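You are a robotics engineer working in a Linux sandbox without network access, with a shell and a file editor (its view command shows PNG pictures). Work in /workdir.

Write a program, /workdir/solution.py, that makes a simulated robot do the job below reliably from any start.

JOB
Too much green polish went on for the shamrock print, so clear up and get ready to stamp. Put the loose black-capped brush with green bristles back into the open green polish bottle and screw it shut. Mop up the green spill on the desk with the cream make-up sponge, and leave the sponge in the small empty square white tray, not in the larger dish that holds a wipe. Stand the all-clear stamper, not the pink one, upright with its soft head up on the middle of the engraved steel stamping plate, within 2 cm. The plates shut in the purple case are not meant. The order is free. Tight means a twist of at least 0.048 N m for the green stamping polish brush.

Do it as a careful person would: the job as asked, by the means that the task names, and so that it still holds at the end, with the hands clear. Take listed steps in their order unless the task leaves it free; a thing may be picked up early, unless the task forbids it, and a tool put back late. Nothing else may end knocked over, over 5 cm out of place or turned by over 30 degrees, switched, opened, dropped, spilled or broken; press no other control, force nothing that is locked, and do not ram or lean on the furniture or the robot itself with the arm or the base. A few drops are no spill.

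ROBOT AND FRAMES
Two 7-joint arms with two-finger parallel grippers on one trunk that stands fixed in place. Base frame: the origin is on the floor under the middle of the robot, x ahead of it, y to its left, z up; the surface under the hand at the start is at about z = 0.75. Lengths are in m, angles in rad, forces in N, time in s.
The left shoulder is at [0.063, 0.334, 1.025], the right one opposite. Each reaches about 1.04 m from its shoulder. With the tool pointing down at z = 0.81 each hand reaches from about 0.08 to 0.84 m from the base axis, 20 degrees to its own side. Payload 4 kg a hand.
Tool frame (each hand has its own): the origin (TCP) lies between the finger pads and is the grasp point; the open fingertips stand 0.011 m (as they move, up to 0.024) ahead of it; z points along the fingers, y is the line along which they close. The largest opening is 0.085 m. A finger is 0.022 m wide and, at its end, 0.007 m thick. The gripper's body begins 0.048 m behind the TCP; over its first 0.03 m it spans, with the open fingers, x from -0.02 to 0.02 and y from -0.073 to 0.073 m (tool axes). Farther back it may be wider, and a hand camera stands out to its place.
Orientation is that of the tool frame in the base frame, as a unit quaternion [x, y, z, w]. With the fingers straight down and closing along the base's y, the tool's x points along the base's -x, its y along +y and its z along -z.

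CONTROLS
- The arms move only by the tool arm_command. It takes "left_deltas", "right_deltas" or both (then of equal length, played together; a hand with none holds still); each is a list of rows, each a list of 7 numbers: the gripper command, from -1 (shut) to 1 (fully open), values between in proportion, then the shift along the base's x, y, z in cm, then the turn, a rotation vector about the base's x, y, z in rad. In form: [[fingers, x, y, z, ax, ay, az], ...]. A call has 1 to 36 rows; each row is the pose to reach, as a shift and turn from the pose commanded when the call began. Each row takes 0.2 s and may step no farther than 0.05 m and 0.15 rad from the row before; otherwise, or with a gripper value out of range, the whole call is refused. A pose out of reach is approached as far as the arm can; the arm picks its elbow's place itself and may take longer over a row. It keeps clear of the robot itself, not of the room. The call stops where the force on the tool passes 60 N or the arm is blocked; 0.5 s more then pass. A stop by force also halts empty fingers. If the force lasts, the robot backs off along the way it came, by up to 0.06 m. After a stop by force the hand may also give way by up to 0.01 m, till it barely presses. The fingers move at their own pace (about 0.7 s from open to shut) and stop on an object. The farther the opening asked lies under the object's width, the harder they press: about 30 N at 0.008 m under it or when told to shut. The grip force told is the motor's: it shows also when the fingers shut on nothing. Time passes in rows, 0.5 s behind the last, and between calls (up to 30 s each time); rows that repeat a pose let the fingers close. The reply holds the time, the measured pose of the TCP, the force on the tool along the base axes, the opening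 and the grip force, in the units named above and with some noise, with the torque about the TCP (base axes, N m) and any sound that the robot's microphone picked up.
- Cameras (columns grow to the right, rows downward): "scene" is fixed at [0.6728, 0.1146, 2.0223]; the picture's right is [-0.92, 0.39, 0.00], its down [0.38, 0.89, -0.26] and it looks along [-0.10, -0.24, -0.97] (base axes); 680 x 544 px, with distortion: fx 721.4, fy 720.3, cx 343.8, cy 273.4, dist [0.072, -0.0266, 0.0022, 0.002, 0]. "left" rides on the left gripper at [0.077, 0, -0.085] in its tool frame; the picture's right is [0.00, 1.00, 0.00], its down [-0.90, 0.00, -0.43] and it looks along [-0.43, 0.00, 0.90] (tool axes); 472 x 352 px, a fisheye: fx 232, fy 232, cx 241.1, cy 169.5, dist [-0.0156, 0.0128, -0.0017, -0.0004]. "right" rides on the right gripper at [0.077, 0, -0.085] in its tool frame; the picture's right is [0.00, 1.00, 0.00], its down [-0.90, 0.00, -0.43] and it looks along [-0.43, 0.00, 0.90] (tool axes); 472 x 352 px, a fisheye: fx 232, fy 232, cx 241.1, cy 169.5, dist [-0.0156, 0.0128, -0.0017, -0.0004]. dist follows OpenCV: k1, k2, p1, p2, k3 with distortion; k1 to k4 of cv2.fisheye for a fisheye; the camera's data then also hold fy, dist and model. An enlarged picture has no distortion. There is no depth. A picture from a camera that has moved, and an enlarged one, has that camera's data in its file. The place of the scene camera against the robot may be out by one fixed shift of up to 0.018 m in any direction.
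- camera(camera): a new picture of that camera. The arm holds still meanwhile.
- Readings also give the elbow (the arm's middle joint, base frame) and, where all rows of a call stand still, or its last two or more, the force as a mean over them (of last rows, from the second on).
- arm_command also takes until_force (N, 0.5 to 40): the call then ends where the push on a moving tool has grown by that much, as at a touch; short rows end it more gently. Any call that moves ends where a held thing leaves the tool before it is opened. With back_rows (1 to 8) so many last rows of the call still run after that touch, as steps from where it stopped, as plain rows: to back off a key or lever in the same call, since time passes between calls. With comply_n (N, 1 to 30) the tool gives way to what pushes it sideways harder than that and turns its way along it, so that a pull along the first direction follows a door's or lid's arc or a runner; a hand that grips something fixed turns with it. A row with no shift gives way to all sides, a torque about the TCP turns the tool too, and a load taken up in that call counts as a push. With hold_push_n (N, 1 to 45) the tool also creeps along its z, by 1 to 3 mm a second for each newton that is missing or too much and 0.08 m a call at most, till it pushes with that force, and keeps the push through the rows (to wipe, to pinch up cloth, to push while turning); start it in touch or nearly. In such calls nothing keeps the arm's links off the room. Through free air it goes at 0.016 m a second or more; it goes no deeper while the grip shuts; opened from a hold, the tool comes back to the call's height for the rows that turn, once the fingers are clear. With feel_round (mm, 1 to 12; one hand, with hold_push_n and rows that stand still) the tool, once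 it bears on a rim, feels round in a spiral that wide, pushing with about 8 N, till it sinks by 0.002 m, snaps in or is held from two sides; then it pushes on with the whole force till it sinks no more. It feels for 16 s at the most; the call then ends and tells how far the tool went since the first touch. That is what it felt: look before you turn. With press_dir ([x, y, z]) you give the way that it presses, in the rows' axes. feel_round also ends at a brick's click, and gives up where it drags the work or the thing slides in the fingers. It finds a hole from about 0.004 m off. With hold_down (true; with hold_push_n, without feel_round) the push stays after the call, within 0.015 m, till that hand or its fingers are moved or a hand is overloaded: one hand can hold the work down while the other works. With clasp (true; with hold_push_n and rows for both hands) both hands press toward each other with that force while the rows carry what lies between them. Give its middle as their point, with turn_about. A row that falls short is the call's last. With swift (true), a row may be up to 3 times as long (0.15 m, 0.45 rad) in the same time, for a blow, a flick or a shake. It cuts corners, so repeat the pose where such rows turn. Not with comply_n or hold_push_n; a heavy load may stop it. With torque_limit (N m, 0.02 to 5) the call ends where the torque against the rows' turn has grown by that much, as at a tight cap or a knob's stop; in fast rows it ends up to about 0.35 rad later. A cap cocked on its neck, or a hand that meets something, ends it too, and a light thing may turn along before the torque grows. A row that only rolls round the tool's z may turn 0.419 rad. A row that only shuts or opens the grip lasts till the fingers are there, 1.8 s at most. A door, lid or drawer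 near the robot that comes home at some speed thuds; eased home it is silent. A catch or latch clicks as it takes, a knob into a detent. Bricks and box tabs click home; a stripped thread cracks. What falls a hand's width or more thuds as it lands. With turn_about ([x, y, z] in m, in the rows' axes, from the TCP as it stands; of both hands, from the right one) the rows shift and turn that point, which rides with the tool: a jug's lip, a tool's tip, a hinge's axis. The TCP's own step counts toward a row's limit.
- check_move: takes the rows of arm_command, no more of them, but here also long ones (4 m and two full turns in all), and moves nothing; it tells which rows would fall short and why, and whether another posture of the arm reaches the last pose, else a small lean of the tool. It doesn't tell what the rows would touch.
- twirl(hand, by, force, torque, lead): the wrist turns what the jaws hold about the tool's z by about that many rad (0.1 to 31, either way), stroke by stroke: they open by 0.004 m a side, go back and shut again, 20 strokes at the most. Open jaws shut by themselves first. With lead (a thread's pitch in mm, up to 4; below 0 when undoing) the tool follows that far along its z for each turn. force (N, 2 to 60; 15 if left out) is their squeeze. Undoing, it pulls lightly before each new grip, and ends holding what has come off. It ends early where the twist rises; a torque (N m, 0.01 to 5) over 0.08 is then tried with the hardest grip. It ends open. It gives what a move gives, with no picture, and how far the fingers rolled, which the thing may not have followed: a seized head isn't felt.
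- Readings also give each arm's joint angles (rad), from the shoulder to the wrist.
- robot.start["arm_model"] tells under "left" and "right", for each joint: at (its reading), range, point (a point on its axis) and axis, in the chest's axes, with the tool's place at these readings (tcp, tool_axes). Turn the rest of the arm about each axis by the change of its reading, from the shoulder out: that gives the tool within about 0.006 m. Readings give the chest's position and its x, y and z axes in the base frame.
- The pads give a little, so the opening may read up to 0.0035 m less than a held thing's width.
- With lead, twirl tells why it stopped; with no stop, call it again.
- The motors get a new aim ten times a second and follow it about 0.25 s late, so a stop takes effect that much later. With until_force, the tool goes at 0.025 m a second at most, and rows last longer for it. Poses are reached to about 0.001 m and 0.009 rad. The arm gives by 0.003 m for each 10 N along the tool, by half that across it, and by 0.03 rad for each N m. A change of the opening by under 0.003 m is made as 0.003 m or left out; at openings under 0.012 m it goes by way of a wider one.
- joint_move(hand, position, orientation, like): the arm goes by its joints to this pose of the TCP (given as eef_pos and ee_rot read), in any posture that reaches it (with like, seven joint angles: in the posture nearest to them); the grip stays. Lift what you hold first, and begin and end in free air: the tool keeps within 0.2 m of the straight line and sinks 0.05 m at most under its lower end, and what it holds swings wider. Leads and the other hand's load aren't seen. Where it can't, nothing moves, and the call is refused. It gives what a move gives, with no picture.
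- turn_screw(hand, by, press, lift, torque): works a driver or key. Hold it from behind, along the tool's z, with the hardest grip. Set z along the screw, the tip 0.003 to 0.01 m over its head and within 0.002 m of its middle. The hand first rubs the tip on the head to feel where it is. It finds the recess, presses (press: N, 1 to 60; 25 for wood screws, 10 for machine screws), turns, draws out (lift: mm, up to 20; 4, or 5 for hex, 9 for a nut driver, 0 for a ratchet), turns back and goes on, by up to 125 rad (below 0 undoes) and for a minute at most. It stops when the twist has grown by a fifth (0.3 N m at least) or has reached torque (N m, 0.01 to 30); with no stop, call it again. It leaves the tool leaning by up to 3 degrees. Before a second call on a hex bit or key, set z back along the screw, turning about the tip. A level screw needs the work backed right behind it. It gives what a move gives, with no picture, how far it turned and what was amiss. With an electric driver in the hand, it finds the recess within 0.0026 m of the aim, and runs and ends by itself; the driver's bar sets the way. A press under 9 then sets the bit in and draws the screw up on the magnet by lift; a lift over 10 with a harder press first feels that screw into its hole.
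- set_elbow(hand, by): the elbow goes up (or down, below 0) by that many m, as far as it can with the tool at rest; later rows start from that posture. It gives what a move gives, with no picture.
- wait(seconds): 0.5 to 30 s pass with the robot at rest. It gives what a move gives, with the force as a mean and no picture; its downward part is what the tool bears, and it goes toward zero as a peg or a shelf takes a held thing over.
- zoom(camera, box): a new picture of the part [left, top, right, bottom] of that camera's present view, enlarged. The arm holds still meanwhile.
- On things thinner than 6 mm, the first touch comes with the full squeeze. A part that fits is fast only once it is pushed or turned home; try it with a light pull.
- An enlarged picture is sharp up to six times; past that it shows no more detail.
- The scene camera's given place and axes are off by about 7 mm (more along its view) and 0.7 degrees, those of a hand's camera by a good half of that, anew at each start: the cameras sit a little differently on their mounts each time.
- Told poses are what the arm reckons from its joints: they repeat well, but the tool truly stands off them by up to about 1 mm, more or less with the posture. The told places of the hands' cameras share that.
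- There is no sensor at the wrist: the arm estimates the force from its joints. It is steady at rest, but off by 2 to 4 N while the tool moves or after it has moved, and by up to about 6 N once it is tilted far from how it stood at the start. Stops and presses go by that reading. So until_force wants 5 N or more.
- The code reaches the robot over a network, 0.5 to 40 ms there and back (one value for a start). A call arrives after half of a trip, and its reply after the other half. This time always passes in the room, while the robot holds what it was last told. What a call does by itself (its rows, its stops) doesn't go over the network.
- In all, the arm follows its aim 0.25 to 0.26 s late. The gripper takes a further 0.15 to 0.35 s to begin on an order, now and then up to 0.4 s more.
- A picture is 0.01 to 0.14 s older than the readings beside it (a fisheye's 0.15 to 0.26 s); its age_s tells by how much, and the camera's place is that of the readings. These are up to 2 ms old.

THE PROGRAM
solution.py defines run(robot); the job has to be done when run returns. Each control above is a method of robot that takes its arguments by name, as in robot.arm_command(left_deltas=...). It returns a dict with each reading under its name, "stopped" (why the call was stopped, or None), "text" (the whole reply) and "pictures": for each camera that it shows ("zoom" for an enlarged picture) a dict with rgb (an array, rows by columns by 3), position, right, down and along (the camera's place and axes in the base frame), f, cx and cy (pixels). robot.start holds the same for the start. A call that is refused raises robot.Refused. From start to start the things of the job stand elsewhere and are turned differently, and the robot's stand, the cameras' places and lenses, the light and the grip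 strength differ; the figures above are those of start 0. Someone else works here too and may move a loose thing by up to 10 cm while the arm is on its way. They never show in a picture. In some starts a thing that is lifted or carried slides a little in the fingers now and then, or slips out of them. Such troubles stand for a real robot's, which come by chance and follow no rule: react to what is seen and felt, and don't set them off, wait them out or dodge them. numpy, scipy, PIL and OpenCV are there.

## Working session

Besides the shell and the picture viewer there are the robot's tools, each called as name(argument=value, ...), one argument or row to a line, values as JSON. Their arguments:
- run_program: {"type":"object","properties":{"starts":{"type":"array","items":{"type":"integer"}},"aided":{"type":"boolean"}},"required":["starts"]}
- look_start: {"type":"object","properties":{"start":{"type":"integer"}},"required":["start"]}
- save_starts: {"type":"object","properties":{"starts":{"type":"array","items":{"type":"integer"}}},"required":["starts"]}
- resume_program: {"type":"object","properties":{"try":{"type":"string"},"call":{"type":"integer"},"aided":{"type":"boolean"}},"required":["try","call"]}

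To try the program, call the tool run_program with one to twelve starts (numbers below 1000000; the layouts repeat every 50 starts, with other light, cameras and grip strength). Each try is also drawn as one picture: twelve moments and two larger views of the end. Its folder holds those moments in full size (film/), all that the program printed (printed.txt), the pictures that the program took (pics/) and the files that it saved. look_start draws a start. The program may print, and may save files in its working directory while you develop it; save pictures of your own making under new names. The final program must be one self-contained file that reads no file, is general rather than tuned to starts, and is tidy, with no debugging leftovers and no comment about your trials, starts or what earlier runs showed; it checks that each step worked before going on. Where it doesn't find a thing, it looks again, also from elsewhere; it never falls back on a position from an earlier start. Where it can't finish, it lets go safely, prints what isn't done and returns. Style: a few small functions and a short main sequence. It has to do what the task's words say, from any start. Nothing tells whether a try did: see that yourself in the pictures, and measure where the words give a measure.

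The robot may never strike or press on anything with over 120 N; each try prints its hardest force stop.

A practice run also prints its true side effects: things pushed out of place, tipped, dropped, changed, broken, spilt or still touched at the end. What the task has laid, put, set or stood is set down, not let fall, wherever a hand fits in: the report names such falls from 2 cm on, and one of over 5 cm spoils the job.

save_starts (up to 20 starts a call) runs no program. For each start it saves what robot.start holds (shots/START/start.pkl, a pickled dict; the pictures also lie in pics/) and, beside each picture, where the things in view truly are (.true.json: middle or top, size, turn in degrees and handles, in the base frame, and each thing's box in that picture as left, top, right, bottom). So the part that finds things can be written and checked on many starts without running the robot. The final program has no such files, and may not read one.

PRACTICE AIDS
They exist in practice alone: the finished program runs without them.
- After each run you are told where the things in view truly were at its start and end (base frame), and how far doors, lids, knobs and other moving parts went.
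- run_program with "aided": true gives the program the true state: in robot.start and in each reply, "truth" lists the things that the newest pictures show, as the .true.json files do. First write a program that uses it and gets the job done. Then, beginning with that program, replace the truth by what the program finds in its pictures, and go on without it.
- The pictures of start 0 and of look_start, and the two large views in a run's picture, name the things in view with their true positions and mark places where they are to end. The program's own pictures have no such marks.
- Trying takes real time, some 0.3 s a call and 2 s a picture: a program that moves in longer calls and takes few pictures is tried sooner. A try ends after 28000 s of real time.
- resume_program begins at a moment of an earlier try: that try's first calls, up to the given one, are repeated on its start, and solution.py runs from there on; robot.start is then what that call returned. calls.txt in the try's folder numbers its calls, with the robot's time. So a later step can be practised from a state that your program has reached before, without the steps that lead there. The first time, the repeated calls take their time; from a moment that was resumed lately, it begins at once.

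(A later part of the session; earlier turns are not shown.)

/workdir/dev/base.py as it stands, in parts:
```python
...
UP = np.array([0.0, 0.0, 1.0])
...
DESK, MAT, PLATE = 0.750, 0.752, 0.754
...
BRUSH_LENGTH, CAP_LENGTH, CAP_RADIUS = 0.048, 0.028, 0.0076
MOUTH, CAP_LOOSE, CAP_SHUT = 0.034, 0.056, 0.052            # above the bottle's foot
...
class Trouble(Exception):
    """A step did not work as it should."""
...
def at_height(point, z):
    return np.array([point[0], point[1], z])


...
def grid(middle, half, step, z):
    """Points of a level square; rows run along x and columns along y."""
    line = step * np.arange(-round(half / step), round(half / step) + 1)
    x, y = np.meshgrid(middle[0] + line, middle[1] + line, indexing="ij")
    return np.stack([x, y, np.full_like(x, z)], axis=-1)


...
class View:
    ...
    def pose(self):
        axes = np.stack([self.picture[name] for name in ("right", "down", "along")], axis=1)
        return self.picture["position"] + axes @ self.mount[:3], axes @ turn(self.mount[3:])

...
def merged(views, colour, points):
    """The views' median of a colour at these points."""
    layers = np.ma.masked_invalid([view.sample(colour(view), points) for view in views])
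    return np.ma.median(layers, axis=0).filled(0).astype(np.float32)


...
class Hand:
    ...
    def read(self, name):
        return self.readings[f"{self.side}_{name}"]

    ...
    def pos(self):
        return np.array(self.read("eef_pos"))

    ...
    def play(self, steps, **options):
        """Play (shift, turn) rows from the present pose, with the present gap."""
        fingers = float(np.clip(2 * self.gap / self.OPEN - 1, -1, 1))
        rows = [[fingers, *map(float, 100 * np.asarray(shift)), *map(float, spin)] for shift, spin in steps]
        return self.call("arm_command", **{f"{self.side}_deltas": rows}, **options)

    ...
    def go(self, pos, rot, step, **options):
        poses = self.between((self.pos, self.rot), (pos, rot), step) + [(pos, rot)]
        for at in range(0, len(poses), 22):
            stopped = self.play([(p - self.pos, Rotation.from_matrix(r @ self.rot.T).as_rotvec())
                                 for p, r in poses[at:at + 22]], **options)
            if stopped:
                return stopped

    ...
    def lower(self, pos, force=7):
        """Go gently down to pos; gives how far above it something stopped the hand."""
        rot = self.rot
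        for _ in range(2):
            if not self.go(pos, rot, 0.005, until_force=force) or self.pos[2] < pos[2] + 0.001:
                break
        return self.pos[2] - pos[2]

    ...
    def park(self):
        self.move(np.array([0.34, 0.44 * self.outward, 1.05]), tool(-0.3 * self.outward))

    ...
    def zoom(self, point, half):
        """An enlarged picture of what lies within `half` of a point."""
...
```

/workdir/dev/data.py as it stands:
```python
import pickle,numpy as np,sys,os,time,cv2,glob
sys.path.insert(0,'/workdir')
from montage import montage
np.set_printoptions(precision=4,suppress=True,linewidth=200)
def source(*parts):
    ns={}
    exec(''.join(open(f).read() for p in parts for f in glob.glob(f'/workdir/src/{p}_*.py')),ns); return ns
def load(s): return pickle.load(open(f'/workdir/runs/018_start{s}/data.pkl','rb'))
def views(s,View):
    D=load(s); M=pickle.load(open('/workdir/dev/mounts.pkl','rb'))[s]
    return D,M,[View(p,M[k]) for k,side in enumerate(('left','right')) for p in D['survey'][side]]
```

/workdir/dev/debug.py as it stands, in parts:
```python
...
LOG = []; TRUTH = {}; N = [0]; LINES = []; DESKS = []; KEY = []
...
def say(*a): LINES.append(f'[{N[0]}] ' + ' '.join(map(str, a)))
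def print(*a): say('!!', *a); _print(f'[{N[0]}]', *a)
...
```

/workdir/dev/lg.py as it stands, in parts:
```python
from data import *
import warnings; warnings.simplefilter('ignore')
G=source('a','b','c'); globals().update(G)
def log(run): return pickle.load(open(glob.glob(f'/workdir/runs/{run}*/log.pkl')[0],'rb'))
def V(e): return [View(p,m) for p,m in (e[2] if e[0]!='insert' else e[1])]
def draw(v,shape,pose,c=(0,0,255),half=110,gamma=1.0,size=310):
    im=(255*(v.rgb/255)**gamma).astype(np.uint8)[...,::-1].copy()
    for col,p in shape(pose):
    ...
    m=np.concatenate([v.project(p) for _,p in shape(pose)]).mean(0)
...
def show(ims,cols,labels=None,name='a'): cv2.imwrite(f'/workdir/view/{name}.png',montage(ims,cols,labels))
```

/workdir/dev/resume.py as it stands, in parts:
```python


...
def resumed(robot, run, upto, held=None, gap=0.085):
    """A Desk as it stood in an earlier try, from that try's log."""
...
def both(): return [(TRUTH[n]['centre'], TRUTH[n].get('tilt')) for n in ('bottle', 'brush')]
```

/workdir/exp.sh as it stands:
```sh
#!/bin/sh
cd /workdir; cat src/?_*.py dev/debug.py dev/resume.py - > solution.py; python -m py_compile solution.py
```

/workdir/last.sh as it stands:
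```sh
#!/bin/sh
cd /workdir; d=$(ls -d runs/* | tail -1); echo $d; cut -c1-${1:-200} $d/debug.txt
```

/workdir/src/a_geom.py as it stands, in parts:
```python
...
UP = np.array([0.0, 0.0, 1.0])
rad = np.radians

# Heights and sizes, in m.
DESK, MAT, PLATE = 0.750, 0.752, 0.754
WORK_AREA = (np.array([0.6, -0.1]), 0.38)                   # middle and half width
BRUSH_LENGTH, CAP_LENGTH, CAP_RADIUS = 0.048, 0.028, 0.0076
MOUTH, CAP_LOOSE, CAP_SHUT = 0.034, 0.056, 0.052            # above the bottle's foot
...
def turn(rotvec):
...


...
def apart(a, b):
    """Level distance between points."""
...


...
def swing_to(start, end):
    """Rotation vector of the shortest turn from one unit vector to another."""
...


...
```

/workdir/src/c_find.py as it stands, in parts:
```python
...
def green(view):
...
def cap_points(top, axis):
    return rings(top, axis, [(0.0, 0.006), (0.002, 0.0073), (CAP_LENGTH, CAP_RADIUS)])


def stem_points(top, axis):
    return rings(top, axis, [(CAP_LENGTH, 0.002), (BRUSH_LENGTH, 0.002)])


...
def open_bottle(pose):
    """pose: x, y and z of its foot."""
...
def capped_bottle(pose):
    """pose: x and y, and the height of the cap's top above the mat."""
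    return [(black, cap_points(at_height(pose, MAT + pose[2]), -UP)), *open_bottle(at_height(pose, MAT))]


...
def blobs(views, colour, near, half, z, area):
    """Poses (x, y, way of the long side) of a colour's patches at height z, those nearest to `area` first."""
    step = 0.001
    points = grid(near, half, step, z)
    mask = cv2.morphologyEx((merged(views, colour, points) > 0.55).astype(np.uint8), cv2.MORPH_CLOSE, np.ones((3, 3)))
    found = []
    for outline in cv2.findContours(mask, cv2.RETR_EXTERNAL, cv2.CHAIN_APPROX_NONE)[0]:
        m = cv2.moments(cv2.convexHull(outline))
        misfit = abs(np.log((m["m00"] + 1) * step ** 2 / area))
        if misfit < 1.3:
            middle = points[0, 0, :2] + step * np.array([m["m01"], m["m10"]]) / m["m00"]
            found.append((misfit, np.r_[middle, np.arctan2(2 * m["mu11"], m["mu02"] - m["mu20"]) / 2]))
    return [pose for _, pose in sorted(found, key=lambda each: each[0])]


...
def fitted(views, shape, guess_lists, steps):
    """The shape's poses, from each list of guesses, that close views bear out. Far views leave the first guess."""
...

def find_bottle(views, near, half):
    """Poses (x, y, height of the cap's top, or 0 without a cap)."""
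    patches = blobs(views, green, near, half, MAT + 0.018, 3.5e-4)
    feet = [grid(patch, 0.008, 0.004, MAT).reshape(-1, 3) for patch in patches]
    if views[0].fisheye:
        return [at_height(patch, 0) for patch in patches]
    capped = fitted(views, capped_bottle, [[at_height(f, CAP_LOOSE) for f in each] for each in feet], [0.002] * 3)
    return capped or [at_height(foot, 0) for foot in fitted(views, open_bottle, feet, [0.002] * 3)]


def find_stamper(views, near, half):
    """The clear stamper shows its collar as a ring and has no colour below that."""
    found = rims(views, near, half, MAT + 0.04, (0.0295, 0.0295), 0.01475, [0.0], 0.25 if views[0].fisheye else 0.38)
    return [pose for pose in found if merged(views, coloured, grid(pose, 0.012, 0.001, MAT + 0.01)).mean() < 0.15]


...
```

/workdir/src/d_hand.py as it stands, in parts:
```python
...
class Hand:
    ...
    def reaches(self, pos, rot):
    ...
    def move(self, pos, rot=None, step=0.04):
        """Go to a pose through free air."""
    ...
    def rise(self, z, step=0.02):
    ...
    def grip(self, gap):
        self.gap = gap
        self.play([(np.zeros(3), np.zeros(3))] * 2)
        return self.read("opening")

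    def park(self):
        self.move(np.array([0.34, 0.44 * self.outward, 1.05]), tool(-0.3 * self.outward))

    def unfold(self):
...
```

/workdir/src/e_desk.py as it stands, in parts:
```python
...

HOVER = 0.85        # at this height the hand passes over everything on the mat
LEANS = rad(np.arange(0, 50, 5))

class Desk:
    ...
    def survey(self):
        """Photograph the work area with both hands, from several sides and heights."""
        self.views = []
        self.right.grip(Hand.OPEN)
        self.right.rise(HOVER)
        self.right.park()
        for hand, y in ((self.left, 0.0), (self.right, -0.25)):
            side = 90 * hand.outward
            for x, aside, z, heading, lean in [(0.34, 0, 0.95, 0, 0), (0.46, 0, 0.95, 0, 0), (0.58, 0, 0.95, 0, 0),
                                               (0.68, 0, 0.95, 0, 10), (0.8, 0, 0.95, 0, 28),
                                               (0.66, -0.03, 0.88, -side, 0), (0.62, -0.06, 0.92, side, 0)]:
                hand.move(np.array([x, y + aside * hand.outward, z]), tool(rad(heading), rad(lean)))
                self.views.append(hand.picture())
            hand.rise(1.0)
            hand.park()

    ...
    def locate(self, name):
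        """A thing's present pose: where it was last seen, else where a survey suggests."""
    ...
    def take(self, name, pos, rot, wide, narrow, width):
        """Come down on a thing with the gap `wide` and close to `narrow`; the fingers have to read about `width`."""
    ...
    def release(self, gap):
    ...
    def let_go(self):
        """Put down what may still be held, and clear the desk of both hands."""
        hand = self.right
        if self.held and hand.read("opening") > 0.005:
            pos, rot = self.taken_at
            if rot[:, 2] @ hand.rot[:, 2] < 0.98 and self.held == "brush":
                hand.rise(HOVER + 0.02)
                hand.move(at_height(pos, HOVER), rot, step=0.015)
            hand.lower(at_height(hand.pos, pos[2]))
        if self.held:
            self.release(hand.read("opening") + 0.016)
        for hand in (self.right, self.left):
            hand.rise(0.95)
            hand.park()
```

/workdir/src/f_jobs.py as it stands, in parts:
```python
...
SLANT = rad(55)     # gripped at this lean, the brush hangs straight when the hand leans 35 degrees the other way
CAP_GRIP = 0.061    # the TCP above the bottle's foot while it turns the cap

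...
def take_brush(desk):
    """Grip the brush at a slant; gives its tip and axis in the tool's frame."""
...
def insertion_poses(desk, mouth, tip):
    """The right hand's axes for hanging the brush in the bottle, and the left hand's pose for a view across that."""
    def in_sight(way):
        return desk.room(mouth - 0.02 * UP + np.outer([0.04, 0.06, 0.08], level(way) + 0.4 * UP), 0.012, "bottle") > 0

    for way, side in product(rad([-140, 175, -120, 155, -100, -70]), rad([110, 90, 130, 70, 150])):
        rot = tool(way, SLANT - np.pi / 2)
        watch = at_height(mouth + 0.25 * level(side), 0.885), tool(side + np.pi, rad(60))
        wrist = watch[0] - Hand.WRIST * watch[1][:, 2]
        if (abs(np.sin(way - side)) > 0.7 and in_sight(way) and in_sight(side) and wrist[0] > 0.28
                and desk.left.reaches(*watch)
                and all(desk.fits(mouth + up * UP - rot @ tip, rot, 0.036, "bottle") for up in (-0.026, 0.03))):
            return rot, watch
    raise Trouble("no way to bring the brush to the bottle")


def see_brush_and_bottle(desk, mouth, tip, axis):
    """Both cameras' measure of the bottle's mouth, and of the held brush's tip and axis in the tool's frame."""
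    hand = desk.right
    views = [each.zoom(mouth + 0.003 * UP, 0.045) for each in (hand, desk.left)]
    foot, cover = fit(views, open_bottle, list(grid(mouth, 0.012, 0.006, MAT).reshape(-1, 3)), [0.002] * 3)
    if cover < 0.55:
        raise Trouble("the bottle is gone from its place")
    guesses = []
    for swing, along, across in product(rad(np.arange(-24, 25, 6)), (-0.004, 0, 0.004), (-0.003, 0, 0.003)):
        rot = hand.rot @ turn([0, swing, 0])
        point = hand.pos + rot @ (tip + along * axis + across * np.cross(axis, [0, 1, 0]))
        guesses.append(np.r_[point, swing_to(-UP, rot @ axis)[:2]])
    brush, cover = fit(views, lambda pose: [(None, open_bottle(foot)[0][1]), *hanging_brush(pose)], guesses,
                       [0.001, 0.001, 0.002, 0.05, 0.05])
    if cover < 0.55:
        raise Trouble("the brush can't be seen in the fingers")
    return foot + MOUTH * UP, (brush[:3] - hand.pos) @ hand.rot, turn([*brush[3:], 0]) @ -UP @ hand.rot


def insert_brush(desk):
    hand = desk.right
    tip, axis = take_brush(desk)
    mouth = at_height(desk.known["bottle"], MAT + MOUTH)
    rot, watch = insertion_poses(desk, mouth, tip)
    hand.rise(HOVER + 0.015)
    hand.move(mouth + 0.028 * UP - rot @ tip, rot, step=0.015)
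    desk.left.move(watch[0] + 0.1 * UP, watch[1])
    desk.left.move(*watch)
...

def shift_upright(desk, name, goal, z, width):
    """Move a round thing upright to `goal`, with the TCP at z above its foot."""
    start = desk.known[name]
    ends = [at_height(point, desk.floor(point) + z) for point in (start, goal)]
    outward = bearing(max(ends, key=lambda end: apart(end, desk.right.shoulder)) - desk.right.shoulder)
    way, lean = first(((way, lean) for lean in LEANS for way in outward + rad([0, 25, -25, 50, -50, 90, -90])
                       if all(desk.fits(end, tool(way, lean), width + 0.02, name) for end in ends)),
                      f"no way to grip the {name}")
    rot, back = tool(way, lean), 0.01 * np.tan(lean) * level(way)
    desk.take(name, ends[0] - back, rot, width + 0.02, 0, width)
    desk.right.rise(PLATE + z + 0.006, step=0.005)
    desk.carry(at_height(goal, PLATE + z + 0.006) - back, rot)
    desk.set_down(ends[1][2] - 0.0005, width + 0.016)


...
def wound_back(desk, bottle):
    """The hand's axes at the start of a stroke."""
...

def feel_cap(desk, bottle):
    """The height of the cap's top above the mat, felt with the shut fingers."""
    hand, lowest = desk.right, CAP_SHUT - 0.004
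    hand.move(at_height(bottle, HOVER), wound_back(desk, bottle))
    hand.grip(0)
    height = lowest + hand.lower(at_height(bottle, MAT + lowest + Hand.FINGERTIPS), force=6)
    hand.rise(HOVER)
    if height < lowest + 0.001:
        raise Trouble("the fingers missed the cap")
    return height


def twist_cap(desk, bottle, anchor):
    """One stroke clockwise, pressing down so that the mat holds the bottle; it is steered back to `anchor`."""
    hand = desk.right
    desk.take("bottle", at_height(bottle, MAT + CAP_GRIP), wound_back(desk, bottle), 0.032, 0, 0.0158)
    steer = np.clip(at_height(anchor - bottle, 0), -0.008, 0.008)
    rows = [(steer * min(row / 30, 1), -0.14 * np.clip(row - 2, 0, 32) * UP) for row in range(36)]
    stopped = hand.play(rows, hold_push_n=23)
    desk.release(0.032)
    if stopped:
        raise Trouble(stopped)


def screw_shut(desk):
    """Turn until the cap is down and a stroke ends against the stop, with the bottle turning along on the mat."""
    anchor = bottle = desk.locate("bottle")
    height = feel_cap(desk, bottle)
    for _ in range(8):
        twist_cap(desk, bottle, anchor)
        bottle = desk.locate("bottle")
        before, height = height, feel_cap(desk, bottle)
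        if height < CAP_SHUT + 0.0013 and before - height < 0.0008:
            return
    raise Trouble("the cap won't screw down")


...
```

```bash
/workdir/last.sh
```

```text
runs/024_start2
[185] ** TRUTH brush moved [0.659, -0.298, 0.817] -> [0.666, -0.299, 0.784] tilt 3
[191] close bottle []  0.0s
[228] survey bottle [[1.2, 1.3]]  1.7s
[232] close bottle []  0.0s
[232] !! Traceback (most recent call last):
  File "solution.py", line 1131, in run
    try: experiment(robot)
         ~~~~~~~~~~^^^^^^^
  File "solution.py", line 1142, in experiment
    anchor = bottle = desk.locate('bottle'); say(both())
                      ~~~~~~~~~~~^^^^^^^^^^
  File "solution.py", line 598, in locate
    raise Trouble(f"the {name} can't be found")
<run_path>.Trouble: the bottle can't be found
```

```bash
cd /workdir/dev; cat > t21.py <<'E'
from lg import *
e=[e for e in log('024') if e[0]=='find'][0]
vs=V(e); ims=[v.rgb.astype(np.uint8)[...,::-1] for v in vs]+[(green(v)*255).astype(np.uint8) for v in vs]
ims.append((merged(vs,green,grid(e[3],0.05,0.001,MAT+0.018))*255).astype(np.uint8))
print(e[3],[i.shape for i in ims],[v.mount for v in vs])
show([cv2.resize(i,(300,300)) for i in ims],5)
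E
python t21.py
```

```text
[ 0.661  -0.2988  0.    ] [(472, 472, 3), (472, 472, 3), (472, 472), (472, 472), (101, 101)] [array([ 0.0019,  0.0005,  0.0013, -0.0032, -0.0039, -0.0006]), array([ 0.0019,  0.0005,  0.0013, -0.0032, -0.0039, -0.0006])]
```

View /workdir/view/a.png

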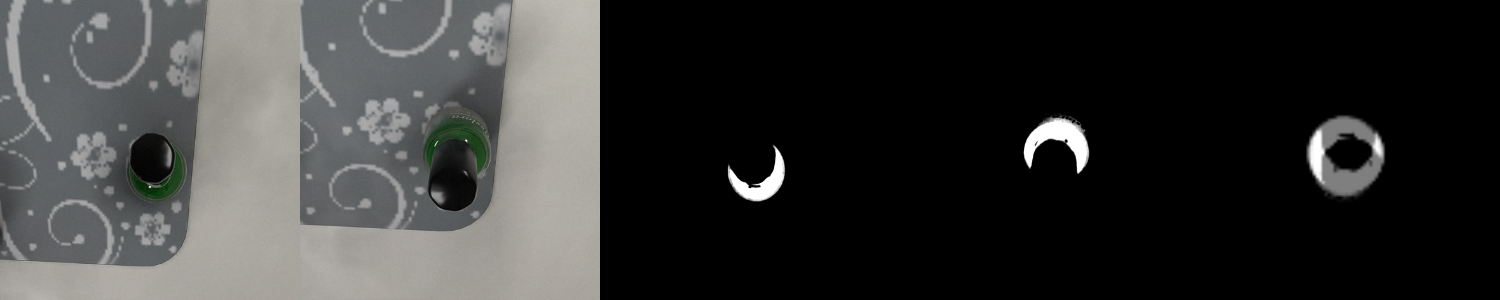

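```bash
cd /workdir; sed -i 's/(merged(views, colour, points) > 0.55)/(merged(views, colour, points) > 0.45)/' src/c_find.py; ./exp.sh <<'E'
def experiment(robot):
    desk = resumed(robot, '021_start2', 182, gap=0.036)
    del desk.known['brush']
    desk.left.park()
    h = desk.right
    anchor = bottle = desk.locate('bottle'); say(both())
    feel_cap(desk, bottle); say(both())
    for k in range(2):
        twist_cap(desk, bottle, anchor); say(both())
        bottle = desk.locate('bottle'); feel_cap(desk, bottle)
E
```

```text
(no output)
```

resume_program(
  try="022_start2",
  call=190,
  aided=true,
)

```text
start 2: the program ran to its end; ended at 418 s after 50 calls; force stops 0; side effects: none; picture: runs/025_start2/film.png
truly, at the start (base frame, m): stamping polish bottle middle [0.66, -0.298, 0.768], turned 64.0 degrees; make-up sponge middle [0.51, 0.14, 0.761]; bead tray middle [0.433, -0.259, 0.755], turned -166.0 degrees; nail stamper middle [0.627, -0.203, 0.777], turned -70.0 degrees; spring stamping plate middle [0.768, -0.117, 0.753], turned -128.0 degrees; green stamping polish brush middle [0.761, -0.125, 0.762], turned 116.0 degrees; flowered table mat middle [0.755, -0.1, 0.751], turned -90.0 degrees; wipe dish middle [0.74, 0.185, 0.754], turned -86.0 degrees; lint-free wipe middle [0.745, 0.182, 0.755], its own corners [[0.709, 0.211, 0.755], [0.719, 0.152, 0.755], [0.78, 0.154, 0.755], [0.77, 0.213, 0.755]], 100% lying open; emery board middle [0.688, -0.51, 0.752], turned 0.0 degrees; thirty second key middle [0.685, -0.585, 0.829], slid to -0.0 (shut 0.0, open 0.002); small glass cup middle [0.82, -0.375, 0.765], turned -90.0 degrees; small hand towel middle [0.712, 0.338, 0.753], its own corners [[0.613, 0.442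, 0.753], [0.607, 0.244, 0.753], [0.806, 0.238, 0.753], [0.812, 0.435, 0.753]], 100% lying open
truly, at the end (base frame, m): stamping polish bottle middle [0.662, -0.3, 0.768], turned 63.0 degrees; make-up sponge middle [0.434, -0.259, 0.765]; bead tray middle [0.433, -0.259, 0.755], turned -166.0 degrees; nail stamper middle [0.627, -0.203, 0.777], turned -70.0 degrees; spring stamping plate middle [0.768, -0.117, 0.753], turned -128.0 degrees; green stamping polish brush middle [0.666, -0.299, 0.784], turned -140.0 degrees; small glass cup middle [0.82, -0.375, 0.765], turned -90.0 degrees; emery board middle [0.688, -0.51, 0.752], turned 0.0 degrees; flowered table mat middle [0.755, -0.1, 0.751], turned -90.0 degrees; clean-up brush middle [0.866, -0.409, 0.754], turned -86.0 degrees; polish mixer switch middle [0.914, -0.426, 0.794], slid to 0.0 (shut 0.0, open 0.009); polish mixer middle [0.95, -0.43, 0.772], turned -90.0 degrees; nail stamper middle [0.98, -0.315, 0.775], turned -90.0 degrees; nail curing lamp middle [0.71, -0.63, 0.789], turned -90.0 degrees; red stamping polish brush middle [0.99, -0.128, 0.786], turned -75.0 degrees; stamping polish bottle middle [0.99, -0.128, 0.775], turned -75.0 degrees
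truly, parts that move: thirty second key slides from 0 (shut) to 2 (open) mm: -0 at the start, -0 to -0 on the way, -0 at the end; polish mixer switch slides from 0 (shut) to 9 (open) mm: 0 at the start, 0 to 0 on the way, 0 at the end; polish mixer cup slides from 0 (shut) to 3 (open) mm: -0 at the start, -0 to -0 on the way, -0 at the end; sixty second key slides from 0 (shut) to 2 (open) mm: -0 at the start, -0 to -0 on the way, -0 at the end; remover pump lid turns from 0 (shut) to 150 (open) degrees: 0.1 at the start, 0.1 to 0.1 on the way, 0.1 at the end
[232] Traceback (most recent call last):
  File "solution.py", line 1131, in run
    try: experiment(robot)
         ~~~~~~~~~~^^^^^^^
  File "solution.py", line 1142, in experiment
    anchor = bottle = desk.locate('bottle'); say(both())
                      ~~~~~~~~~~~^^^^^^^^^^
  File "solution.py", line 598, in locate
    raise Trouble(f"the {name} can't be found")
<run_path>.Trouble: the bottle can't be found
```

```bash
/workdir/last.sh
```

```text
runs/025_start2
[185] ** TRUTH brush moved [0.659, -0.298, 0.817] -> [0.666, -0.299, 0.784] tilt 3
[191] close bottle []  1.5s
[228] survey bottle [[1.6, 1.5]]  2.0s
[232] close bottle []  1.2s
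[232] !! Traceback (most recent call last):
  File "solution.py", line 1131, in run
    try: experiment(robot)
         ~~~~~~~~~~^^^^^^^
  File "solution.py", line 1142, in experiment
    anchor = bottle = desk.locate('bottle'); say(both())
                      ~~~~~~~~~~~^^^^^^^^^^
  File "solution.py", line 598, in locate
    raise Trouble(f"the {name} can't be found")
<run_path>.Trouble: the bottle can't be found
```

```bash
cd /workdir; python - <<'E'
def sub(f,a,b,n=1):
    s=open(f).read(); assert s.count(a)>=1,(f,a); open(f,'w').write(s.replace(a,b) if n==0 else s.replace(a,b,n))
c='src/c_find.py'
sub(c,'''    """pose: x and y, and the height of the cap's top above the mat."""
    return [(black, cap_points(at_height(pose, MAT + pose[2]), -UP)), *open_bottle(at_height(pose, MAT))]
''','''    """pose: x and y, the height of the cap's top above the mat, and the cap's shift in x and y."""
    return [(black, cap_points(cap_top(pose), -UP)), *open_bottle(at_height(pose, MAT))]


def cap_top(bottle):
    return at_height(bottle[:2] + bottle[3:], MAT + bottle[2])
''')
sub(c,'[(0.0, 0.006), (0.002, 0.0073), (CAP_LENGTH, CAP_RADIUS)]','[(0.0, 0.007), (0.002, CAP_RADIUS), (CAP_LENGTH, CAP_RADIUS)]')
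s=open(c).read(); a=s.index('def find_bottle'); b=s.index('def find_stamper')
s=s[:a]+'''def find_bottle(views, near, half):
    """Poses as for capped_bottle, with a height of 0 where there is no cap."""
    patches = blobs(views, green, near, half, MAT + 0.018, 3.5e-4)
    feet = [grid(patch, 0.008, 0.004, MAT).reshape(-1, 3) for patch in patches]
    if views[0].fisheye:
        return patches
    guesses = [[np.r_[foot[:2], CAP_LOOSE, 0, 0] for foot in each] for each in feet]
    return (fitted(views, capped_bottle, guesses, [0.002] * 5)
            or [np.r_[foot[:2], 0, 0, 0] for foot in fitted(views, open_bottle, feet, [0.002] * 3)])


'''+s[b:]
open(c,'w').write(s)
E
cd dev; cat > t22.py <<'E'
from lg import *
for run in ['024','019','021_start1','021_start0','021_start2']:
  for e in [e for e in log(run) if e[0]=='find' and e[1]=='bottle'][:(1 if run=='024' else 7 if run in('019','021_start1') else 2)]:
    t=time.time(); o=find_bottle(V(e),e[3],e[4]); T=e[6]
    print(run,[np.round(1000*np.r_[p[:2]-T['bottle']['centre'][:2],p[2:],cap_top(p)[:2]-T['brush']['centre'][:2]],1) for p in o],T['brush']['foot_top_z'],round(time.time()-t,1))
E
python t22.py
```

```text
024 [array([-0.7, -0.5, 57.9,  5.6,  1.6,  0.9,  0.1])] [0.759, 0.808] 1.8
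019 [array([-234.8, -105.7,    0. ,    0. ,    0. ,   -5.8, -108.7])] [0.754, 0.769] 2.1
019 [array([-234.1, -105.1,    0. ,    0. ,    0. ,   -5.1, -108.1])] [0.754, 0.769] 1.8
019 [array([-232.7, -105.2,   56.5,   -0.4,    0. ,   -1.1,   -0.1])] [0.76, 0.808] 1.5
019 [array([-229.2, -103.7,   56.3,   -0.2,    0.1,   -0.4,    0.4])] [0.758, 0.806] 1.6
019 [array([-224.9, -103.7,   52.9,   -0.1,    0.1,   -1. ,   -0.5])] [0.756, 0.804] 1.6
019 [array([-218.2, -105. ,   52.8,   -0.1,    0.1,   -0.3,   -0.9])] [0.756, 0.804] 1.1
019 [array([-211.8, -107.1,   52.9,   -0. ,    0.1,   -0.8,    0. ])] [0.756, 0.804] 1.4
021_start1 [array([   0. ,   -0.5,    0. ,    0. ,    0. ,  -74. , -154.5])] [0.754, 0.769] 2.8
021_start1 [array([   1.2,   -0.5,    0. ,    0. ,    0. ,  -72.8, -154.5])] [0.754, 0.769] 2.6
021_start1 [array([   0.8,   -0.4,    0. ,    0. ,    0. ,  -37.2, -100.4])] [0.752, 0.767] 2.7
021_start1 [array([ 0.6, -0.1, 55.9, -0.1, -0.1,  0.5, -0.3])] [0.76, 0.808] 1.4
021_start1 [array([ 0.8,  0.1, 56.8, -0.3, -0.1,  0.5, -0. ])] [0.76, 0.808] 1.5
021_start1 [array([ 1.4, -0.8, 55.6, -0.2, -0. ,  1.2, -0.8])] [0.758, 0.806] 1.8
021_start1 [array([ 0.7, -0.5, 53.5, -0.2, -0.1,  0.5, -0.6])] [0.756, 0.804] 1.7
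021_start0 [array([  1.3,   0.4,   0. ,   0. ,   0. , 118.3, -78.6])] [0.754, 0.769] 3.8
021_start0 [array([  0.5,  -0.1,   0. ,   0. ,   0. , 117.5, -79.1])] [0.754, 0.769] 2.7
021_start2 [array([   0.7,   -1. ,    0. ,    0. ,    0. , -100.3, -174. ])] [0.754, 0.769] 2.5
021_start2 [array([   1. ,   -0.8,    0. ,    0. ,    0. , -100. , -173.8])] [0.754, 0.769] 1.8
```

```bash
cd /workdir; python - <<'E'
def sub(f,a,b,n=1):
    s=open(f).read(); assert s.count(a)>=1,(f,a); open(f,'w').write(s.replace(a,b) if n==0 else s.replace(a,b,n))
f='src/f_jobs.py'
sub(f,'''def feel_cap(desk, bottle):''','''def centre_cap(desk):
    """Set the cap squarely on the neck where it rests to one side; gives the bottle's pose."""
    hand = desk.right
    for _ in range(5):
        bottle = desk.locate("bottle")
        if not bottle[2]:
            raise Trouble("the brush isn't in the bottle")
        if np.hypot(*bottle[3:]) < 0.0012:
            return bottle
        desk.take("bottle", at_height(cap_top(bottle), MAT + CAP_GRIP), wound_back(desk, bottle), 0.032, 0, 0.0158)
        hand.go(hand.pos + 0.004 * UP, hand.rot, 0.002)
        hand.go(at_height(bottle, hand.pos[2]), hand.rot, 0.002)
        hand.lower(at_height(bottle, MAT + CAP_GRIP + CAP_LOOSE - bottle[2] - 0.004))
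        desk.release(0.032)
    raise Trouble("the cap won't sit squarely on the neck")


def feel_cap(desk, bottle):''')
sub(f,'steer = np.clip(at_height(anchor - bottle, 0), -0.008, 0.008)','steer = np.clip(at_height(anchor - bottle, 0), -0.008, 0.008)')
sub(f,'''    anchor = bottle = desk.locate("bottle")
    height = feel_cap(desk, bottle)
    for _ in range(8):
        twist_cap(desk, bottle, anchor)
        bottle = desk.locate("bottle")
''','''    anchor = bottle = centre_cap(desk)
    height = feel_cap(desk, bottle)
    for _ in range(8):
        twist_cap(desk, bottle, anchor)
        bottle = centre_cap(desk)
''')
E
./exp.sh <<'E'
def experiment(robot):
    desk = resumed(robot, '021_start2', 182, gap=0.036)
    del desk.known['brush']
    desk.left.park()
    h = desk.right; go = h.go
    def go1(*a, **k):
        r = go(*a, **k)
        if desk.held: say(h.pos, h.read('wrist_force'), both())
        return r
    h.go = go1
    anchor = bottle = centre_cap(desk); say(both())
    feel_cap(desk, bottle); say(both())
    for k in range(1):
        twist_cap(desk, bottle, anchor); say(both())
        bottle = desk.locate('bottle'); feel_cap(desk, bottle)
E
```

```text
(no output)
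```

resume_program(
  try="022_start2",
  call=190,
  aided=true,
)

```text
start 2: the program ran to its end; ended at 481 s after 84 calls; force stops 0; side effects: none; picture: runs/026_start2/film.png
truly, at the start (base frame, m): stamping polish bottle middle [0.66, -0.298, 0.768], turned 64.0 degrees; make-up sponge middle [0.51, 0.14, 0.761]; bead tray middle [0.433, -0.259, 0.755], turned -166.0 degrees; nail stamper middle [0.627, -0.203, 0.777], turned -70.0 degrees; spring stamping plate middle [0.768, -0.117, 0.753], turned -128.0 degrees; green stamping polish brush middle [0.761, -0.125, 0.762], turned 116.0 degrees; flowered table mat middle [0.755, -0.1, 0.751], turned -90.0 degrees; wipe dish middle [0.74, 0.185, 0.754], turned -86.0 degrees; lint-free wipe middle [0.745, 0.182, 0.755], its own corners [[0.709, 0.211, 0.755], [0.719, 0.152, 0.755], [0.78, 0.154, 0.755], [0.77, 0.213, 0.755]], 100% lying open; emery board middle [0.688, -0.51, 0.752], turned 0.0 degrees; thirty second key middle [0.685, -0.585, 0.829], slid to -0.0 (shut 0.0, open 0.002); small glass cup middle [0.82, -0.375, 0.765], turned -90.0 degrees; small hand towel middle [0.712, 0.338, 0.753], its own corners [[0.613, 0.442, 0.753], [0.607, 0.244, 0.753], [0.806, 0.238, 0.753], [0.812, 0.435, 0.753]], 100% lying open
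truly, at the end (base frame, m): stamping polish bottle middle [0.646, -0.305, 0.768], turned 66.0 degrees; make-up sponge middle [0.434, -0.259, 0.765]; bead tray middle [0.433, -0.259, 0.755], turned -166.0 degrees; nail stamper middle [0.627, -0.203, 0.777], turned -69.0 degrees; spring stamping plate middle [0.768, -0.117, 0.753], turned -128.0 degrees; green stamping polish brush middle [0.649, -0.303, 0.784], turned -137.0 degrees; small glass cup middle [0.82, -0.375, 0.765], turned -90.0 degrees; emery board middle [0.688, -0.51, 0.752], turned 0.0 degrees; flowered table mat middle [0.755, -0.1, 0.751], turned -90.0 degrees; clean-up brush middle [0.866, -0.409, 0.754], turned -86.0 degrees; thirty second key middle [0.685, -0.585, 0.829], slid to -0.0 (shut 0.0, open 0.002); polish mixer switch middle [0.914, -0.426, 0.794], slid to 0.0 (shut 0.0, open 0.009); polish mixer middle [0.95, -0.43, 0.772], turned -90.0 degrees; nail curing lamp middle [0.71, -0.63, 0.789], turned -90.0 degrees; nail stamper middle [0.98, -0.315, 0.775], turned -90.0 degrees; polish mixer cup middle [0.962, -0.43, 0.801], slid to -0.0 (shut 0.0, open 0.003)
truly, parts that move: thirty second key slides from 0 (shut) to 2 (open) mm: -0 at the start, -0 to -0 on the way, -0 at the end; polish mixer switch slides from 0 (shut) to 9 (open) mm: 0 at the start, 0 to 0 on the way, 0 at the end; polish mixer cup slides from 0 (shut) to 3 (open) mm: -0 at the start, -0 to -0 on the way, -0 at the end; sixty second key slides from 0 (shut) to 2 (open) mm: -0 at the start, -0 to -0 on the way, -0 at the end
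[266] Traceback (most recent call last):
  File "solution.py", line 1153, in run
    try: experiment(robot)
         ~~~~~~~~~~^^^^^^^
  File "solution.py", line 1169, in experiment
    anchor = bottle = centre_cap(desk); say(both())
                      ~~~~~~~~~~^^^^^^
  File "solution.py", line 937, in centre_cap
    raise Trouble("the cap won't sit squarely on the neck")
<run_path>.Trouble: the cap won't sit squarely on the neck
```

```bash
/workdir/last.sh
```

```text
runs/026_start2
[185] ** TRUTH brush moved [0.659, -0.298, 0.817] -> [0.666, -0.299, 0.784] tilt 3
[191] close bottle [[-0.1, -0.7]] (58.2, [0.759, 0.808], 157.0) 1.4s
[196] take bottle [ 0.6669 -0.2989  0.813 ] heading 133 lean 0 0.0156 35.5 [-0.4  1.2 -1.2  1.1  1.1  1.4  1.7]
[197] [ 0.6674 -0.2993  0.8169] [-0.2, 0.6, -1.1] [([0.662, -0.299, 0.772], 2), ([0.666, -0.298, 0.788], 2)]
[198] [ 0.6616 -0.3012  0.8169] [0.7, 1.1, -1.2] [([0.657, -0.301, 0.772], 2), ([0.66, -0.3, 0.788], 2)]
[199] [ 0.6622 -0.3006  0.8134] [0.2, 0.7, 0.3] [([0.657, -0.301, 0.768], 1), ([0.661, -0.3, 0.784], 2)]
[200] [ 0.6625 -0.3005  0.8132] [0.4, 0.5, 0.0] [([0.658, -0.3, 0.768], 1), ([0.661, -0.299, 0.784], 2)]
[200] lower short by 6.4 [0.6 0.2] [0.4, 0.5, 0.0] [-0.4  1.2 -1.2  1.2  1.1  1.4  1.7]
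[207] close bottle [[0.1, -1.7]] (58.5, [0.759, 0.808], 157.0) 1.7s
[212] take bottle [ 0.6628 -0.2998  0.813 ] heading 133 lean 0 0.0156 35.9 [-0.4  1.2 -1.2  1.2  1.1  1.4  1.7]
[213] [ 0.6627 -0.2995  0.8166] [0.3, 0.5, -3.8] [([0.658, -0.3, 0.771], 2), ([0.662, -0.299, 0.787], 2)]
[214] [ 0.6584 -0.3017  0.8167] [0.8, 1.8, -2.2] [([0.654, -0.302, 0.771], 2), ([0.658, -0.301, 0.787], 2)]
[215] [ 0.6592 -0.3009  0.8137] [0.0, 1.6, -0.8] [([0.655, -0.301, 0.768], 1), ([0.658, -0.3, 0.784], 2)]
[216] [ 0.6594 -0.3009  0.8135] [-0.2, 1.6, -0.9] [([0.655, -0.301, 0.768], 1), ([0.659, -0.3, 0.784], 2)]
[216] lower short by 7.0 [1.3 0.8] [-0.2, 1.6, -0.9] [-0.4  1.2 -1.2  1.2  1.1  1.4  1.7]
[223] close bottle [[0.5, -1.0]] (58.5, [0.759, 0.808], 157.0) 1.7s
[228] take bottle [ 0.66   -0.3003  0.813 ] heading 133 lean 0 0.0152 36.4 [-0.4  1.2 -1.2  1.2  1.1  1.4  1.7]
[229] [ 0.66   -0.3001  0.8172] [1.7, 1.4, -1.9] [([0.656, -0.3, 0.772], 2), ([0.659, -0.299, 0.788], 1)]
[230] [ 0.6555 -0.3019  0.8168] [2.9, 2.0, -1.0] [([0.651, -0.302, 0.772], 2), ([0.655, -0.301, 0.788], 1)]
[231] [ 0.656  -0.3013  0.8131] [1.5, 1.2, 0.5] [([0.652, -0.302, 0.768], 1), ([0.655, -0.3, 0.784], 1)]
[232] [ 0.6563 -0.3011  0.8129] [1.6, 1.3, 0.2] [([0.652, -0.301, 0.768], 1), ([0.655, -0.3, 0.784], 1)]
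[232] lower short by 6.4 [0.8 0.9] [1.6, 1.3, 0.2] [-0.4  1.2 -1.2  1.2  1.1  1.4  1.7]
[239] close bottle [[1.1, -0.2]] (57.9, [0.759, 0.808], 157.0) 1.2s
[244] take bottle [ 0.6563 -0.3005  0.813 ] heading 133 lean 0 0.0152 35.6 [-0.4  1.2 -1.1  1.2  1.   1.3  1.7]
[245] [ 0.656  -0.3005  0.8173] [1.1, -0.4, -0.8] [([0.652, -0.301, 0.773], 2), ([0.656, -0.3, 0.788], 1)]
[246] [ 0.6528 -0.3032  0.8168] [1.9, 0.7, -0.5] [([0.649, -0.303, 0.769], 2), ([0.652, -0.302, 0.784], 1)]
[247] [ 0.653  -0.302   0.8163] [0.9, 0.6, -0.2] [([0.649, -0.303, 0.768], 1), ([0.652, -0.302, 0.784], 1)]
[248] [ 0.6532 -0.3019  0.8161] [0.8, 0.5, -0.2] [([0.649, -0.303, 0.768], 0), ([0.653, -0.302, 0.784], 1)]
[248] lower short by 9.0 [1.1 0.3] [0.8, 0.5, -0.2] [-0.4  1.2 -1.1  1.2  1.   1.3  1.7]
[255] close bottle [[0.9, -0.8]] (58.0, [0.759, 0.808], 157.0) 1.6s
[260] take bottle [ 0.654  -0.3019  0.813 ] heading 133 lean 0 0.0152 35.5 [-0.4  1.2 -1.1  1.2  1.   1.3  1.7]
[261] [ 0.6545 -0.3022  0.8167] [0.7, 1.5, -0.4] [([0.65, -0.303, 0.772], 2), ([0.654, -0.302, 0.788], 1)]
[262] [ 0.6502 -0.3033  0.8172] [2.1, 3.0, -0.7] [([0.646, -0.304, 0.773], 2), ([0.649, -0.303, 0.788], 1)]
[263] [ 0.6503 -0.304   0.8132] [0.5, 2.0, 1.5] [([0.646, -0.304, 0.769], 1), ([0.649, -0.303, 0.784], 1)]
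[264] [ 0.6506 -0.3036  0.8129] [0.6, 2.2, 1.4] [([0.646, -0.304, 0.768], 0), ([0.65, -0.303, 0.784], 1)]
[264] lower short by 5.9 [0.7 0.2] [0.6, 2.2, 1.4] [-0.4  1.2 -1.1  1.2  1.   1.3  1.7]
[266] !! Traceback (most recent call last):
  File "solution.py", line 1153, in run
    try: experiment(robot)
         ~~~~~~~~~~^^^^^^^
  File "solution.py", line 1169, in experiment
    anchor = bottle = centre_cap(desk); say(both())
                      ~~~~~~~~~~^^^^^^
  File "solution.py", line 937, in centre_cap
    raise Trouble("the cap won't sit squarely on the neck")
<run_path>.Trouble: the cap won't sit squarely on the neck
```

```bash
cd /workdir; ./exp.sh <<'E'
def experiment(robot):
    desk = resumed(robot, '021_start2', 182, held='brush', gap=0)
    h = desk.right; p0, rot = h.pos + [0.0007, -0.0009, 0], h.rot
    def rel():
        views = [each.zoom(at_height(desk.known['bottle'], 0.79), 0.045) for each in (h, desk.left)]
        LOG.append(('x', 'x', [(v.picture, v.mount.copy()) for v in views], h.pos, h.rot, dict(TRUTH), N[0]))
    for off in ([0, -2.5], [-2.5, 0], [0, 2.5], [2.5, 0]):
        p = p0 + np.r_[off, 0] / 1000
        h.go(p - 0.023 * UP, rot, 0.005); say('above', np.round((h.pos - p0) * 1000, 1), both()); rel()
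        st = h.go(p - 0.036 * UP, rot, 0.002, until_force=5)
        say(off, np.round((h.pos - p0) * 1000, 1), h.read('wrist_force'), both())
        if TRUTH['brush']['centre'][2] - TRUTH['bottle']['centre'][2] < 0.0175: return
        if off[0] < 2: h.go(p - 0.023 * UP, rot, 0.002)
    st = h.play([(np.zeros(3), np.zeros(3))] * 3, hold_push_n=6, feel_round=4, press_dir=[0, 0, -1])
    say(st, [l for l in h.readings['text'].split('\n') if not l.startswith(('left', 'right', 'chest'))][:4], np.round((h.pos - p0) * 1000, 1), h.read('wrist_force'), both()); rel()
E
```

```text
(no output)
```

resume_program(
  try="021_start2",
  call=182,
  aided=true,
)

```text
start 2: the program ran to its end; ended at 363 s after 24 calls; force stops 0; side effects: polish green/cap is still touched; picture: runs/027_start2/film.png
truly, at the start (base frame, m): stamping polish bottle middle [0.66, -0.298, 0.768], turned 64.0 degrees; make-up sponge middle [0.51, 0.14, 0.761]; bead tray middle [0.433, -0.259, 0.755], turned -166.0 degrees; nail stamper middle [0.627, -0.203, 0.777], turned -70.0 degrees; spring stamping plate middle [0.768, -0.117, 0.753], turned -128.0 degrees; green stamping polish brush middle [0.761, -0.125, 0.762], turned 116.0 degrees; flowered table mat middle [0.755, -0.1, 0.751], turned -90.0 degrees; wipe dish middle [0.74, 0.185, 0.754], turned -86.0 degrees; lint-free wipe middle [0.745, 0.182, 0.755], its own corners [[0.709, 0.211, 0.755], [0.719, 0.152, 0.755], [0.78, 0.154, 0.755], [0.77, 0.213, 0.755]], 100% lying open; emery board middle [0.688, -0.51, 0.752], turned 0.0 degrees; thirty second key middle [0.685, -0.585, 0.829], slid to -0.0 (shut 0.0, open 0.002); small glass cup middle [0.82, -0.375, 0.765], turned -90.0 degrees; small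 hand towel middle [0.712, 0.338, 0.753], its own corners [[0.613, 0.442, 0.753], [0.607, 0.244, 0.753], [0.806, 0.238, 0.753], [0.812, 0.435, 0.753]], 100% lying open
truly, at the end (base frame, m): stamping polish bottle middle [0.664, -0.298, 0.768], turned 72.0 degrees; make-up sponge middle [0.434, -0.259, 0.765]; bead tray middle [0.433, -0.259, 0.755], turned -166.0 degrees; nail stamper middle [0.627, -0.203, 0.777], turned -69.0 degrees; spring stamping plate middle [0.768, -0.117, 0.753], turned -128.0 degrees; green stamping polish brush middle [0.664, -0.298, 0.784], turned -140.0 degrees; flowered table mat middle [0.755, -0.1, 0.751], turned -90.0 degrees; small glass cup middle [0.82, -0.375, 0.765], turned -90.0 degrees; emery board middle [0.688, -0.51, 0.752], turned 0.0 degrees; scraper card middle [0.805, 0.048, 0.752], turned -12.0 degrees; clean-up brush middle [0.866, -0.409, 0.754], turned -86.0 degrees; thirty second key middle [0.685, -0.585, 0.829], slid to -0.0 (shut 0.0, open 0.002); lint-free wipe middle [0.745, 0.182, 0.755], its own corners [[0.709, 0.211, 0.755], [0.719, 0.152, 0.755], [0.78, 0.154, 0.755], [0.77, 0.213, 0.755]], 100% lying open; wipe dish middle [0.74, 0.185, 0.754], turned -86.0 degrees; polish mixer switch middle [0.914, -0.426, 0.794], slid to 0.0 (shut 0.0, open 0.009); remover pump bottle middle [0.861, 0.19, 0.8], turned -90.0 degrees
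truly, parts that move: thirty second key slides from 0 (shut) to 2 (open) mm: -0 at the start, -0 to -0 on the way, -0 at the end; polish mixer switch slides from 0 (shut) to 9 (open) mm: 0 at the start, 0 to 0 on the way, 0 at the end
```

```bash
/workdir/last.sh 500
```

```text
runs/027_start2
[185] above [ -0.2  -2.2 -23.4] [([0.66, -0.3, 0.768], 0), ([0.66, -0.302, 0.794], 1)]
[188] [0, -2.5] [  0.3  -2.6 -29.2] [0.8, 2.4, 1.1] [([0.66, -0.3, 0.768], 0), ([0.661, -0.302, 0.788], 1)]
[190] above [ -1.5   0.  -23.2] [([0.66, -0.3, 0.768], 0), ([0.659, -0.299, 0.794], 1)]
[193] [-2.5, 0] [ -2.6  -0.2 -28.9] [1.5, 2.6, -0.2] [([0.659, -0.3, 0.768], 0), ([0.658, -0.3, 0.788], 1)]
[195] above [  0.2   2.8 -22.3] [([0.66, -0.298, 0.768], 0), ([0.66, -0.297, 0.795], 1)]
[198] [0, 2.5] [  0.3   1.9 -28.8] [1.0, 0.0, -1.0] [([0.66, -0.298, 0.768], 0), ([0.661, -0.297, 0.788], 2)]
[200] above [  2.3  -0.5 -23.8] [([0.662, -0.299, 0.768], 0), ([0.663, -0.3, 0.793], 1)]
[203] [2.5, 0] [  3.3   0.2 -29.1] [0.4, 1.8, 1.4] [([0.662, -0.298, 0.768], 0), ([0.663, -0.299, 0.788], 1)]
[204] stroke end [0.6496, -0.3108, 0.8097] [1.9, 4.0, 6.0] 35.7
[204] None ['clock: 362.8', 'the right tool went since the first touch: [0.0007, 0.0008, -0.0044]'] [  3.8   1.2 -33.5] [1.9, 4.0, 6.0] [([0.664, -0.298, 0.768], 1), ([0.664, -0.298, 0.784], 1)]
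```

```bash
cd /workdir; python - <<'E'
def sub(f,a,b,n=1):
    s=open(f).read(); assert s.count(a)>=1,(f,a); open(f,'w').write(s.replace(a,b) if n==0 else s.replace(a,b,n))
f='src/f_jobs.py'; c='src/c_find.py'; e='src/e_desk.py'
s=open(f).read()
a=s.index('def centre_cap'); b=s.index('def feel_cap'); s=s[:a]+s[b:]
s=s.replace('centre_cap(desk)','desk.locate("bottle")')
a=s.index('def insert_brush'); b=s.index('def shift_upright')
s=s[:a]+'''def dip_brush(desk, mouth, tip, axis):
    """Line the hanging brush up with the bottle by sight and lower it in; gives its tip in the tool's frame."""
    hand = desk.right
    for _ in range(8):
        mouth, tip, axis = see_brush_and_bottle(desk, mouth, tip, axis)
        desk.known["bottle"][:2] = mouth[:2]
        off, tilt = hand.pos + hand.rot @ tip - mouth, swing_to(hand.rot @ axis, -UP)
        if apart(off, [0, 0]) < 0.0012 and off[2] < 0.014 and np.linalg.norm(tilt) < rad(4):
            if hand.lower(at_height(mouth, TIP_SEATED - 0.002) - hand.rot @ tip, force=6) < 0.018:
                return tip
            hand.rise(mouth[2] + 0.01 - (hand.rot @ tip)[2], step=0.005)
        else:
            rot = turn(tilt * 0.7 * (np.linalg.norm(tilt) > rad(3))) @ hand.rot
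            hand.move(mouth + 0.01 * UP - rot @ tip, rot, step=0.008)
    raise Trouble("the brush won't go into the bottle")


def insert_brush(desk):
    hand = desk.right
    tip, axis = take_brush(desk)
    mouth = at_height(desk.known["bottle"], MAT + MOUTH)
    rot, watch = insertion_poses(desk, mouth, tip)
    hand.rise(HOVER + 0.015)
    hand.move(mouth + 0.028 * UP - rot @ tip, rot, step=0.015)
    desk.left.move(watch[0] + 0.1 * UP, watch[1])
    desk.left.move(*watch)
    tip = dip_brush(desk, mouth, tip, axis)
    for _ in range(3):      # the cap may rest on the neck's rim; from here on the bottle would cling to it
        if (hand.pos + hand.rot @ tip)[2] > TIP_SEATED + 0.0015:
            hand.play([STILL] * 3, hold_push_n=6, feel_round=4, press_dir=[0, 0, -1])
    desk.release(0.036)
    del desk.known["brush"]
    desk.left.move(watch[0] + 0.1 * UP)
    desk.left.park()


'''+s[b:]
s=s.replace('''CAP_GRIP = 0.061 ''','''TIP_SEATED = MAT + CAP_LOOSE - BRUSH_LENGTH
CAP_GRIP = 0.061 ''')
s=s.replace('return foot + MOUTH * UP, (brush','return at_height(foot, MAT + MOUTH), (brush')
s=s.replace('desk.take("bottle", at_height(bottle, MAT + CAP_GRIP)','desk.take("bottle", at_height(cap_top(bottle), MAT + CAP_GRIP)')
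s=s.replace('''and desk.left.reaches(*watch)
''','''and desk.left.reaches(*watch) and desk.left.reaches(watch[0] + 0.1 * UP, watch[1])
''')
open(f,'w').write(s)
sub(c,'[(CAP_LENGTH, 0.002), (BRUSH_LENGTH, 0.002)]','[(CAP_LENGTH, 0.002), (BRUSH_LENGTH - 0.002, 0.002)]')
sub('src/a_geom.py','rad = np.radians\n','STILL = (np.zeros(3), np.zeros(3))                          # a row with no shift and no turn\nrad = np.radians\n')
sub('src/d_hand.py','[(np.zeros(3), np.zeros(3))] * 2','[STILL] * 2')
sub('src/d_hand.py','''    def park(self):
''','''    def park(self):
        self.rise(HOVER)
''')
sub(e,'''            hand.rise(1.0)
            hand.park()''','''            hand.park()''')
sub(e,'''        self.right.rise(HOVER)
        self.right.park()
''','''        self.right.park()
''')
sub(e,'''        for hand in (self.right, self.left):
            hand.rise(0.95)
            hand.park()
''','''        self.right.park()
        self.left.park()
''')
sub(e,'''HOVER = 0.85        # at this height the hand passes over everything on the mat
''','')
sub('src/a_geom.py','WORK_AREA =','HOVER = 0.85                                                # a hand passes over all that is on the mat\nWORK_AREA =')
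E
./exp.sh <<'E'
def experiment(robot):
    desk = resumed(robot, '021_start2', 182, gap=0.036)
    del desk.known['brush']
    desk.left.park()
    anchor = bottle = desk.locate('bottle'); say(both())
    for k in range(3):
        twist_cap(desk, bottle, anchor); say(both(), TRUTH['bottle']['yaw'], TRUTH['brush']['yaw'])
        bottle = desk.locate('bottle')
E
```

```text
(no output)
```

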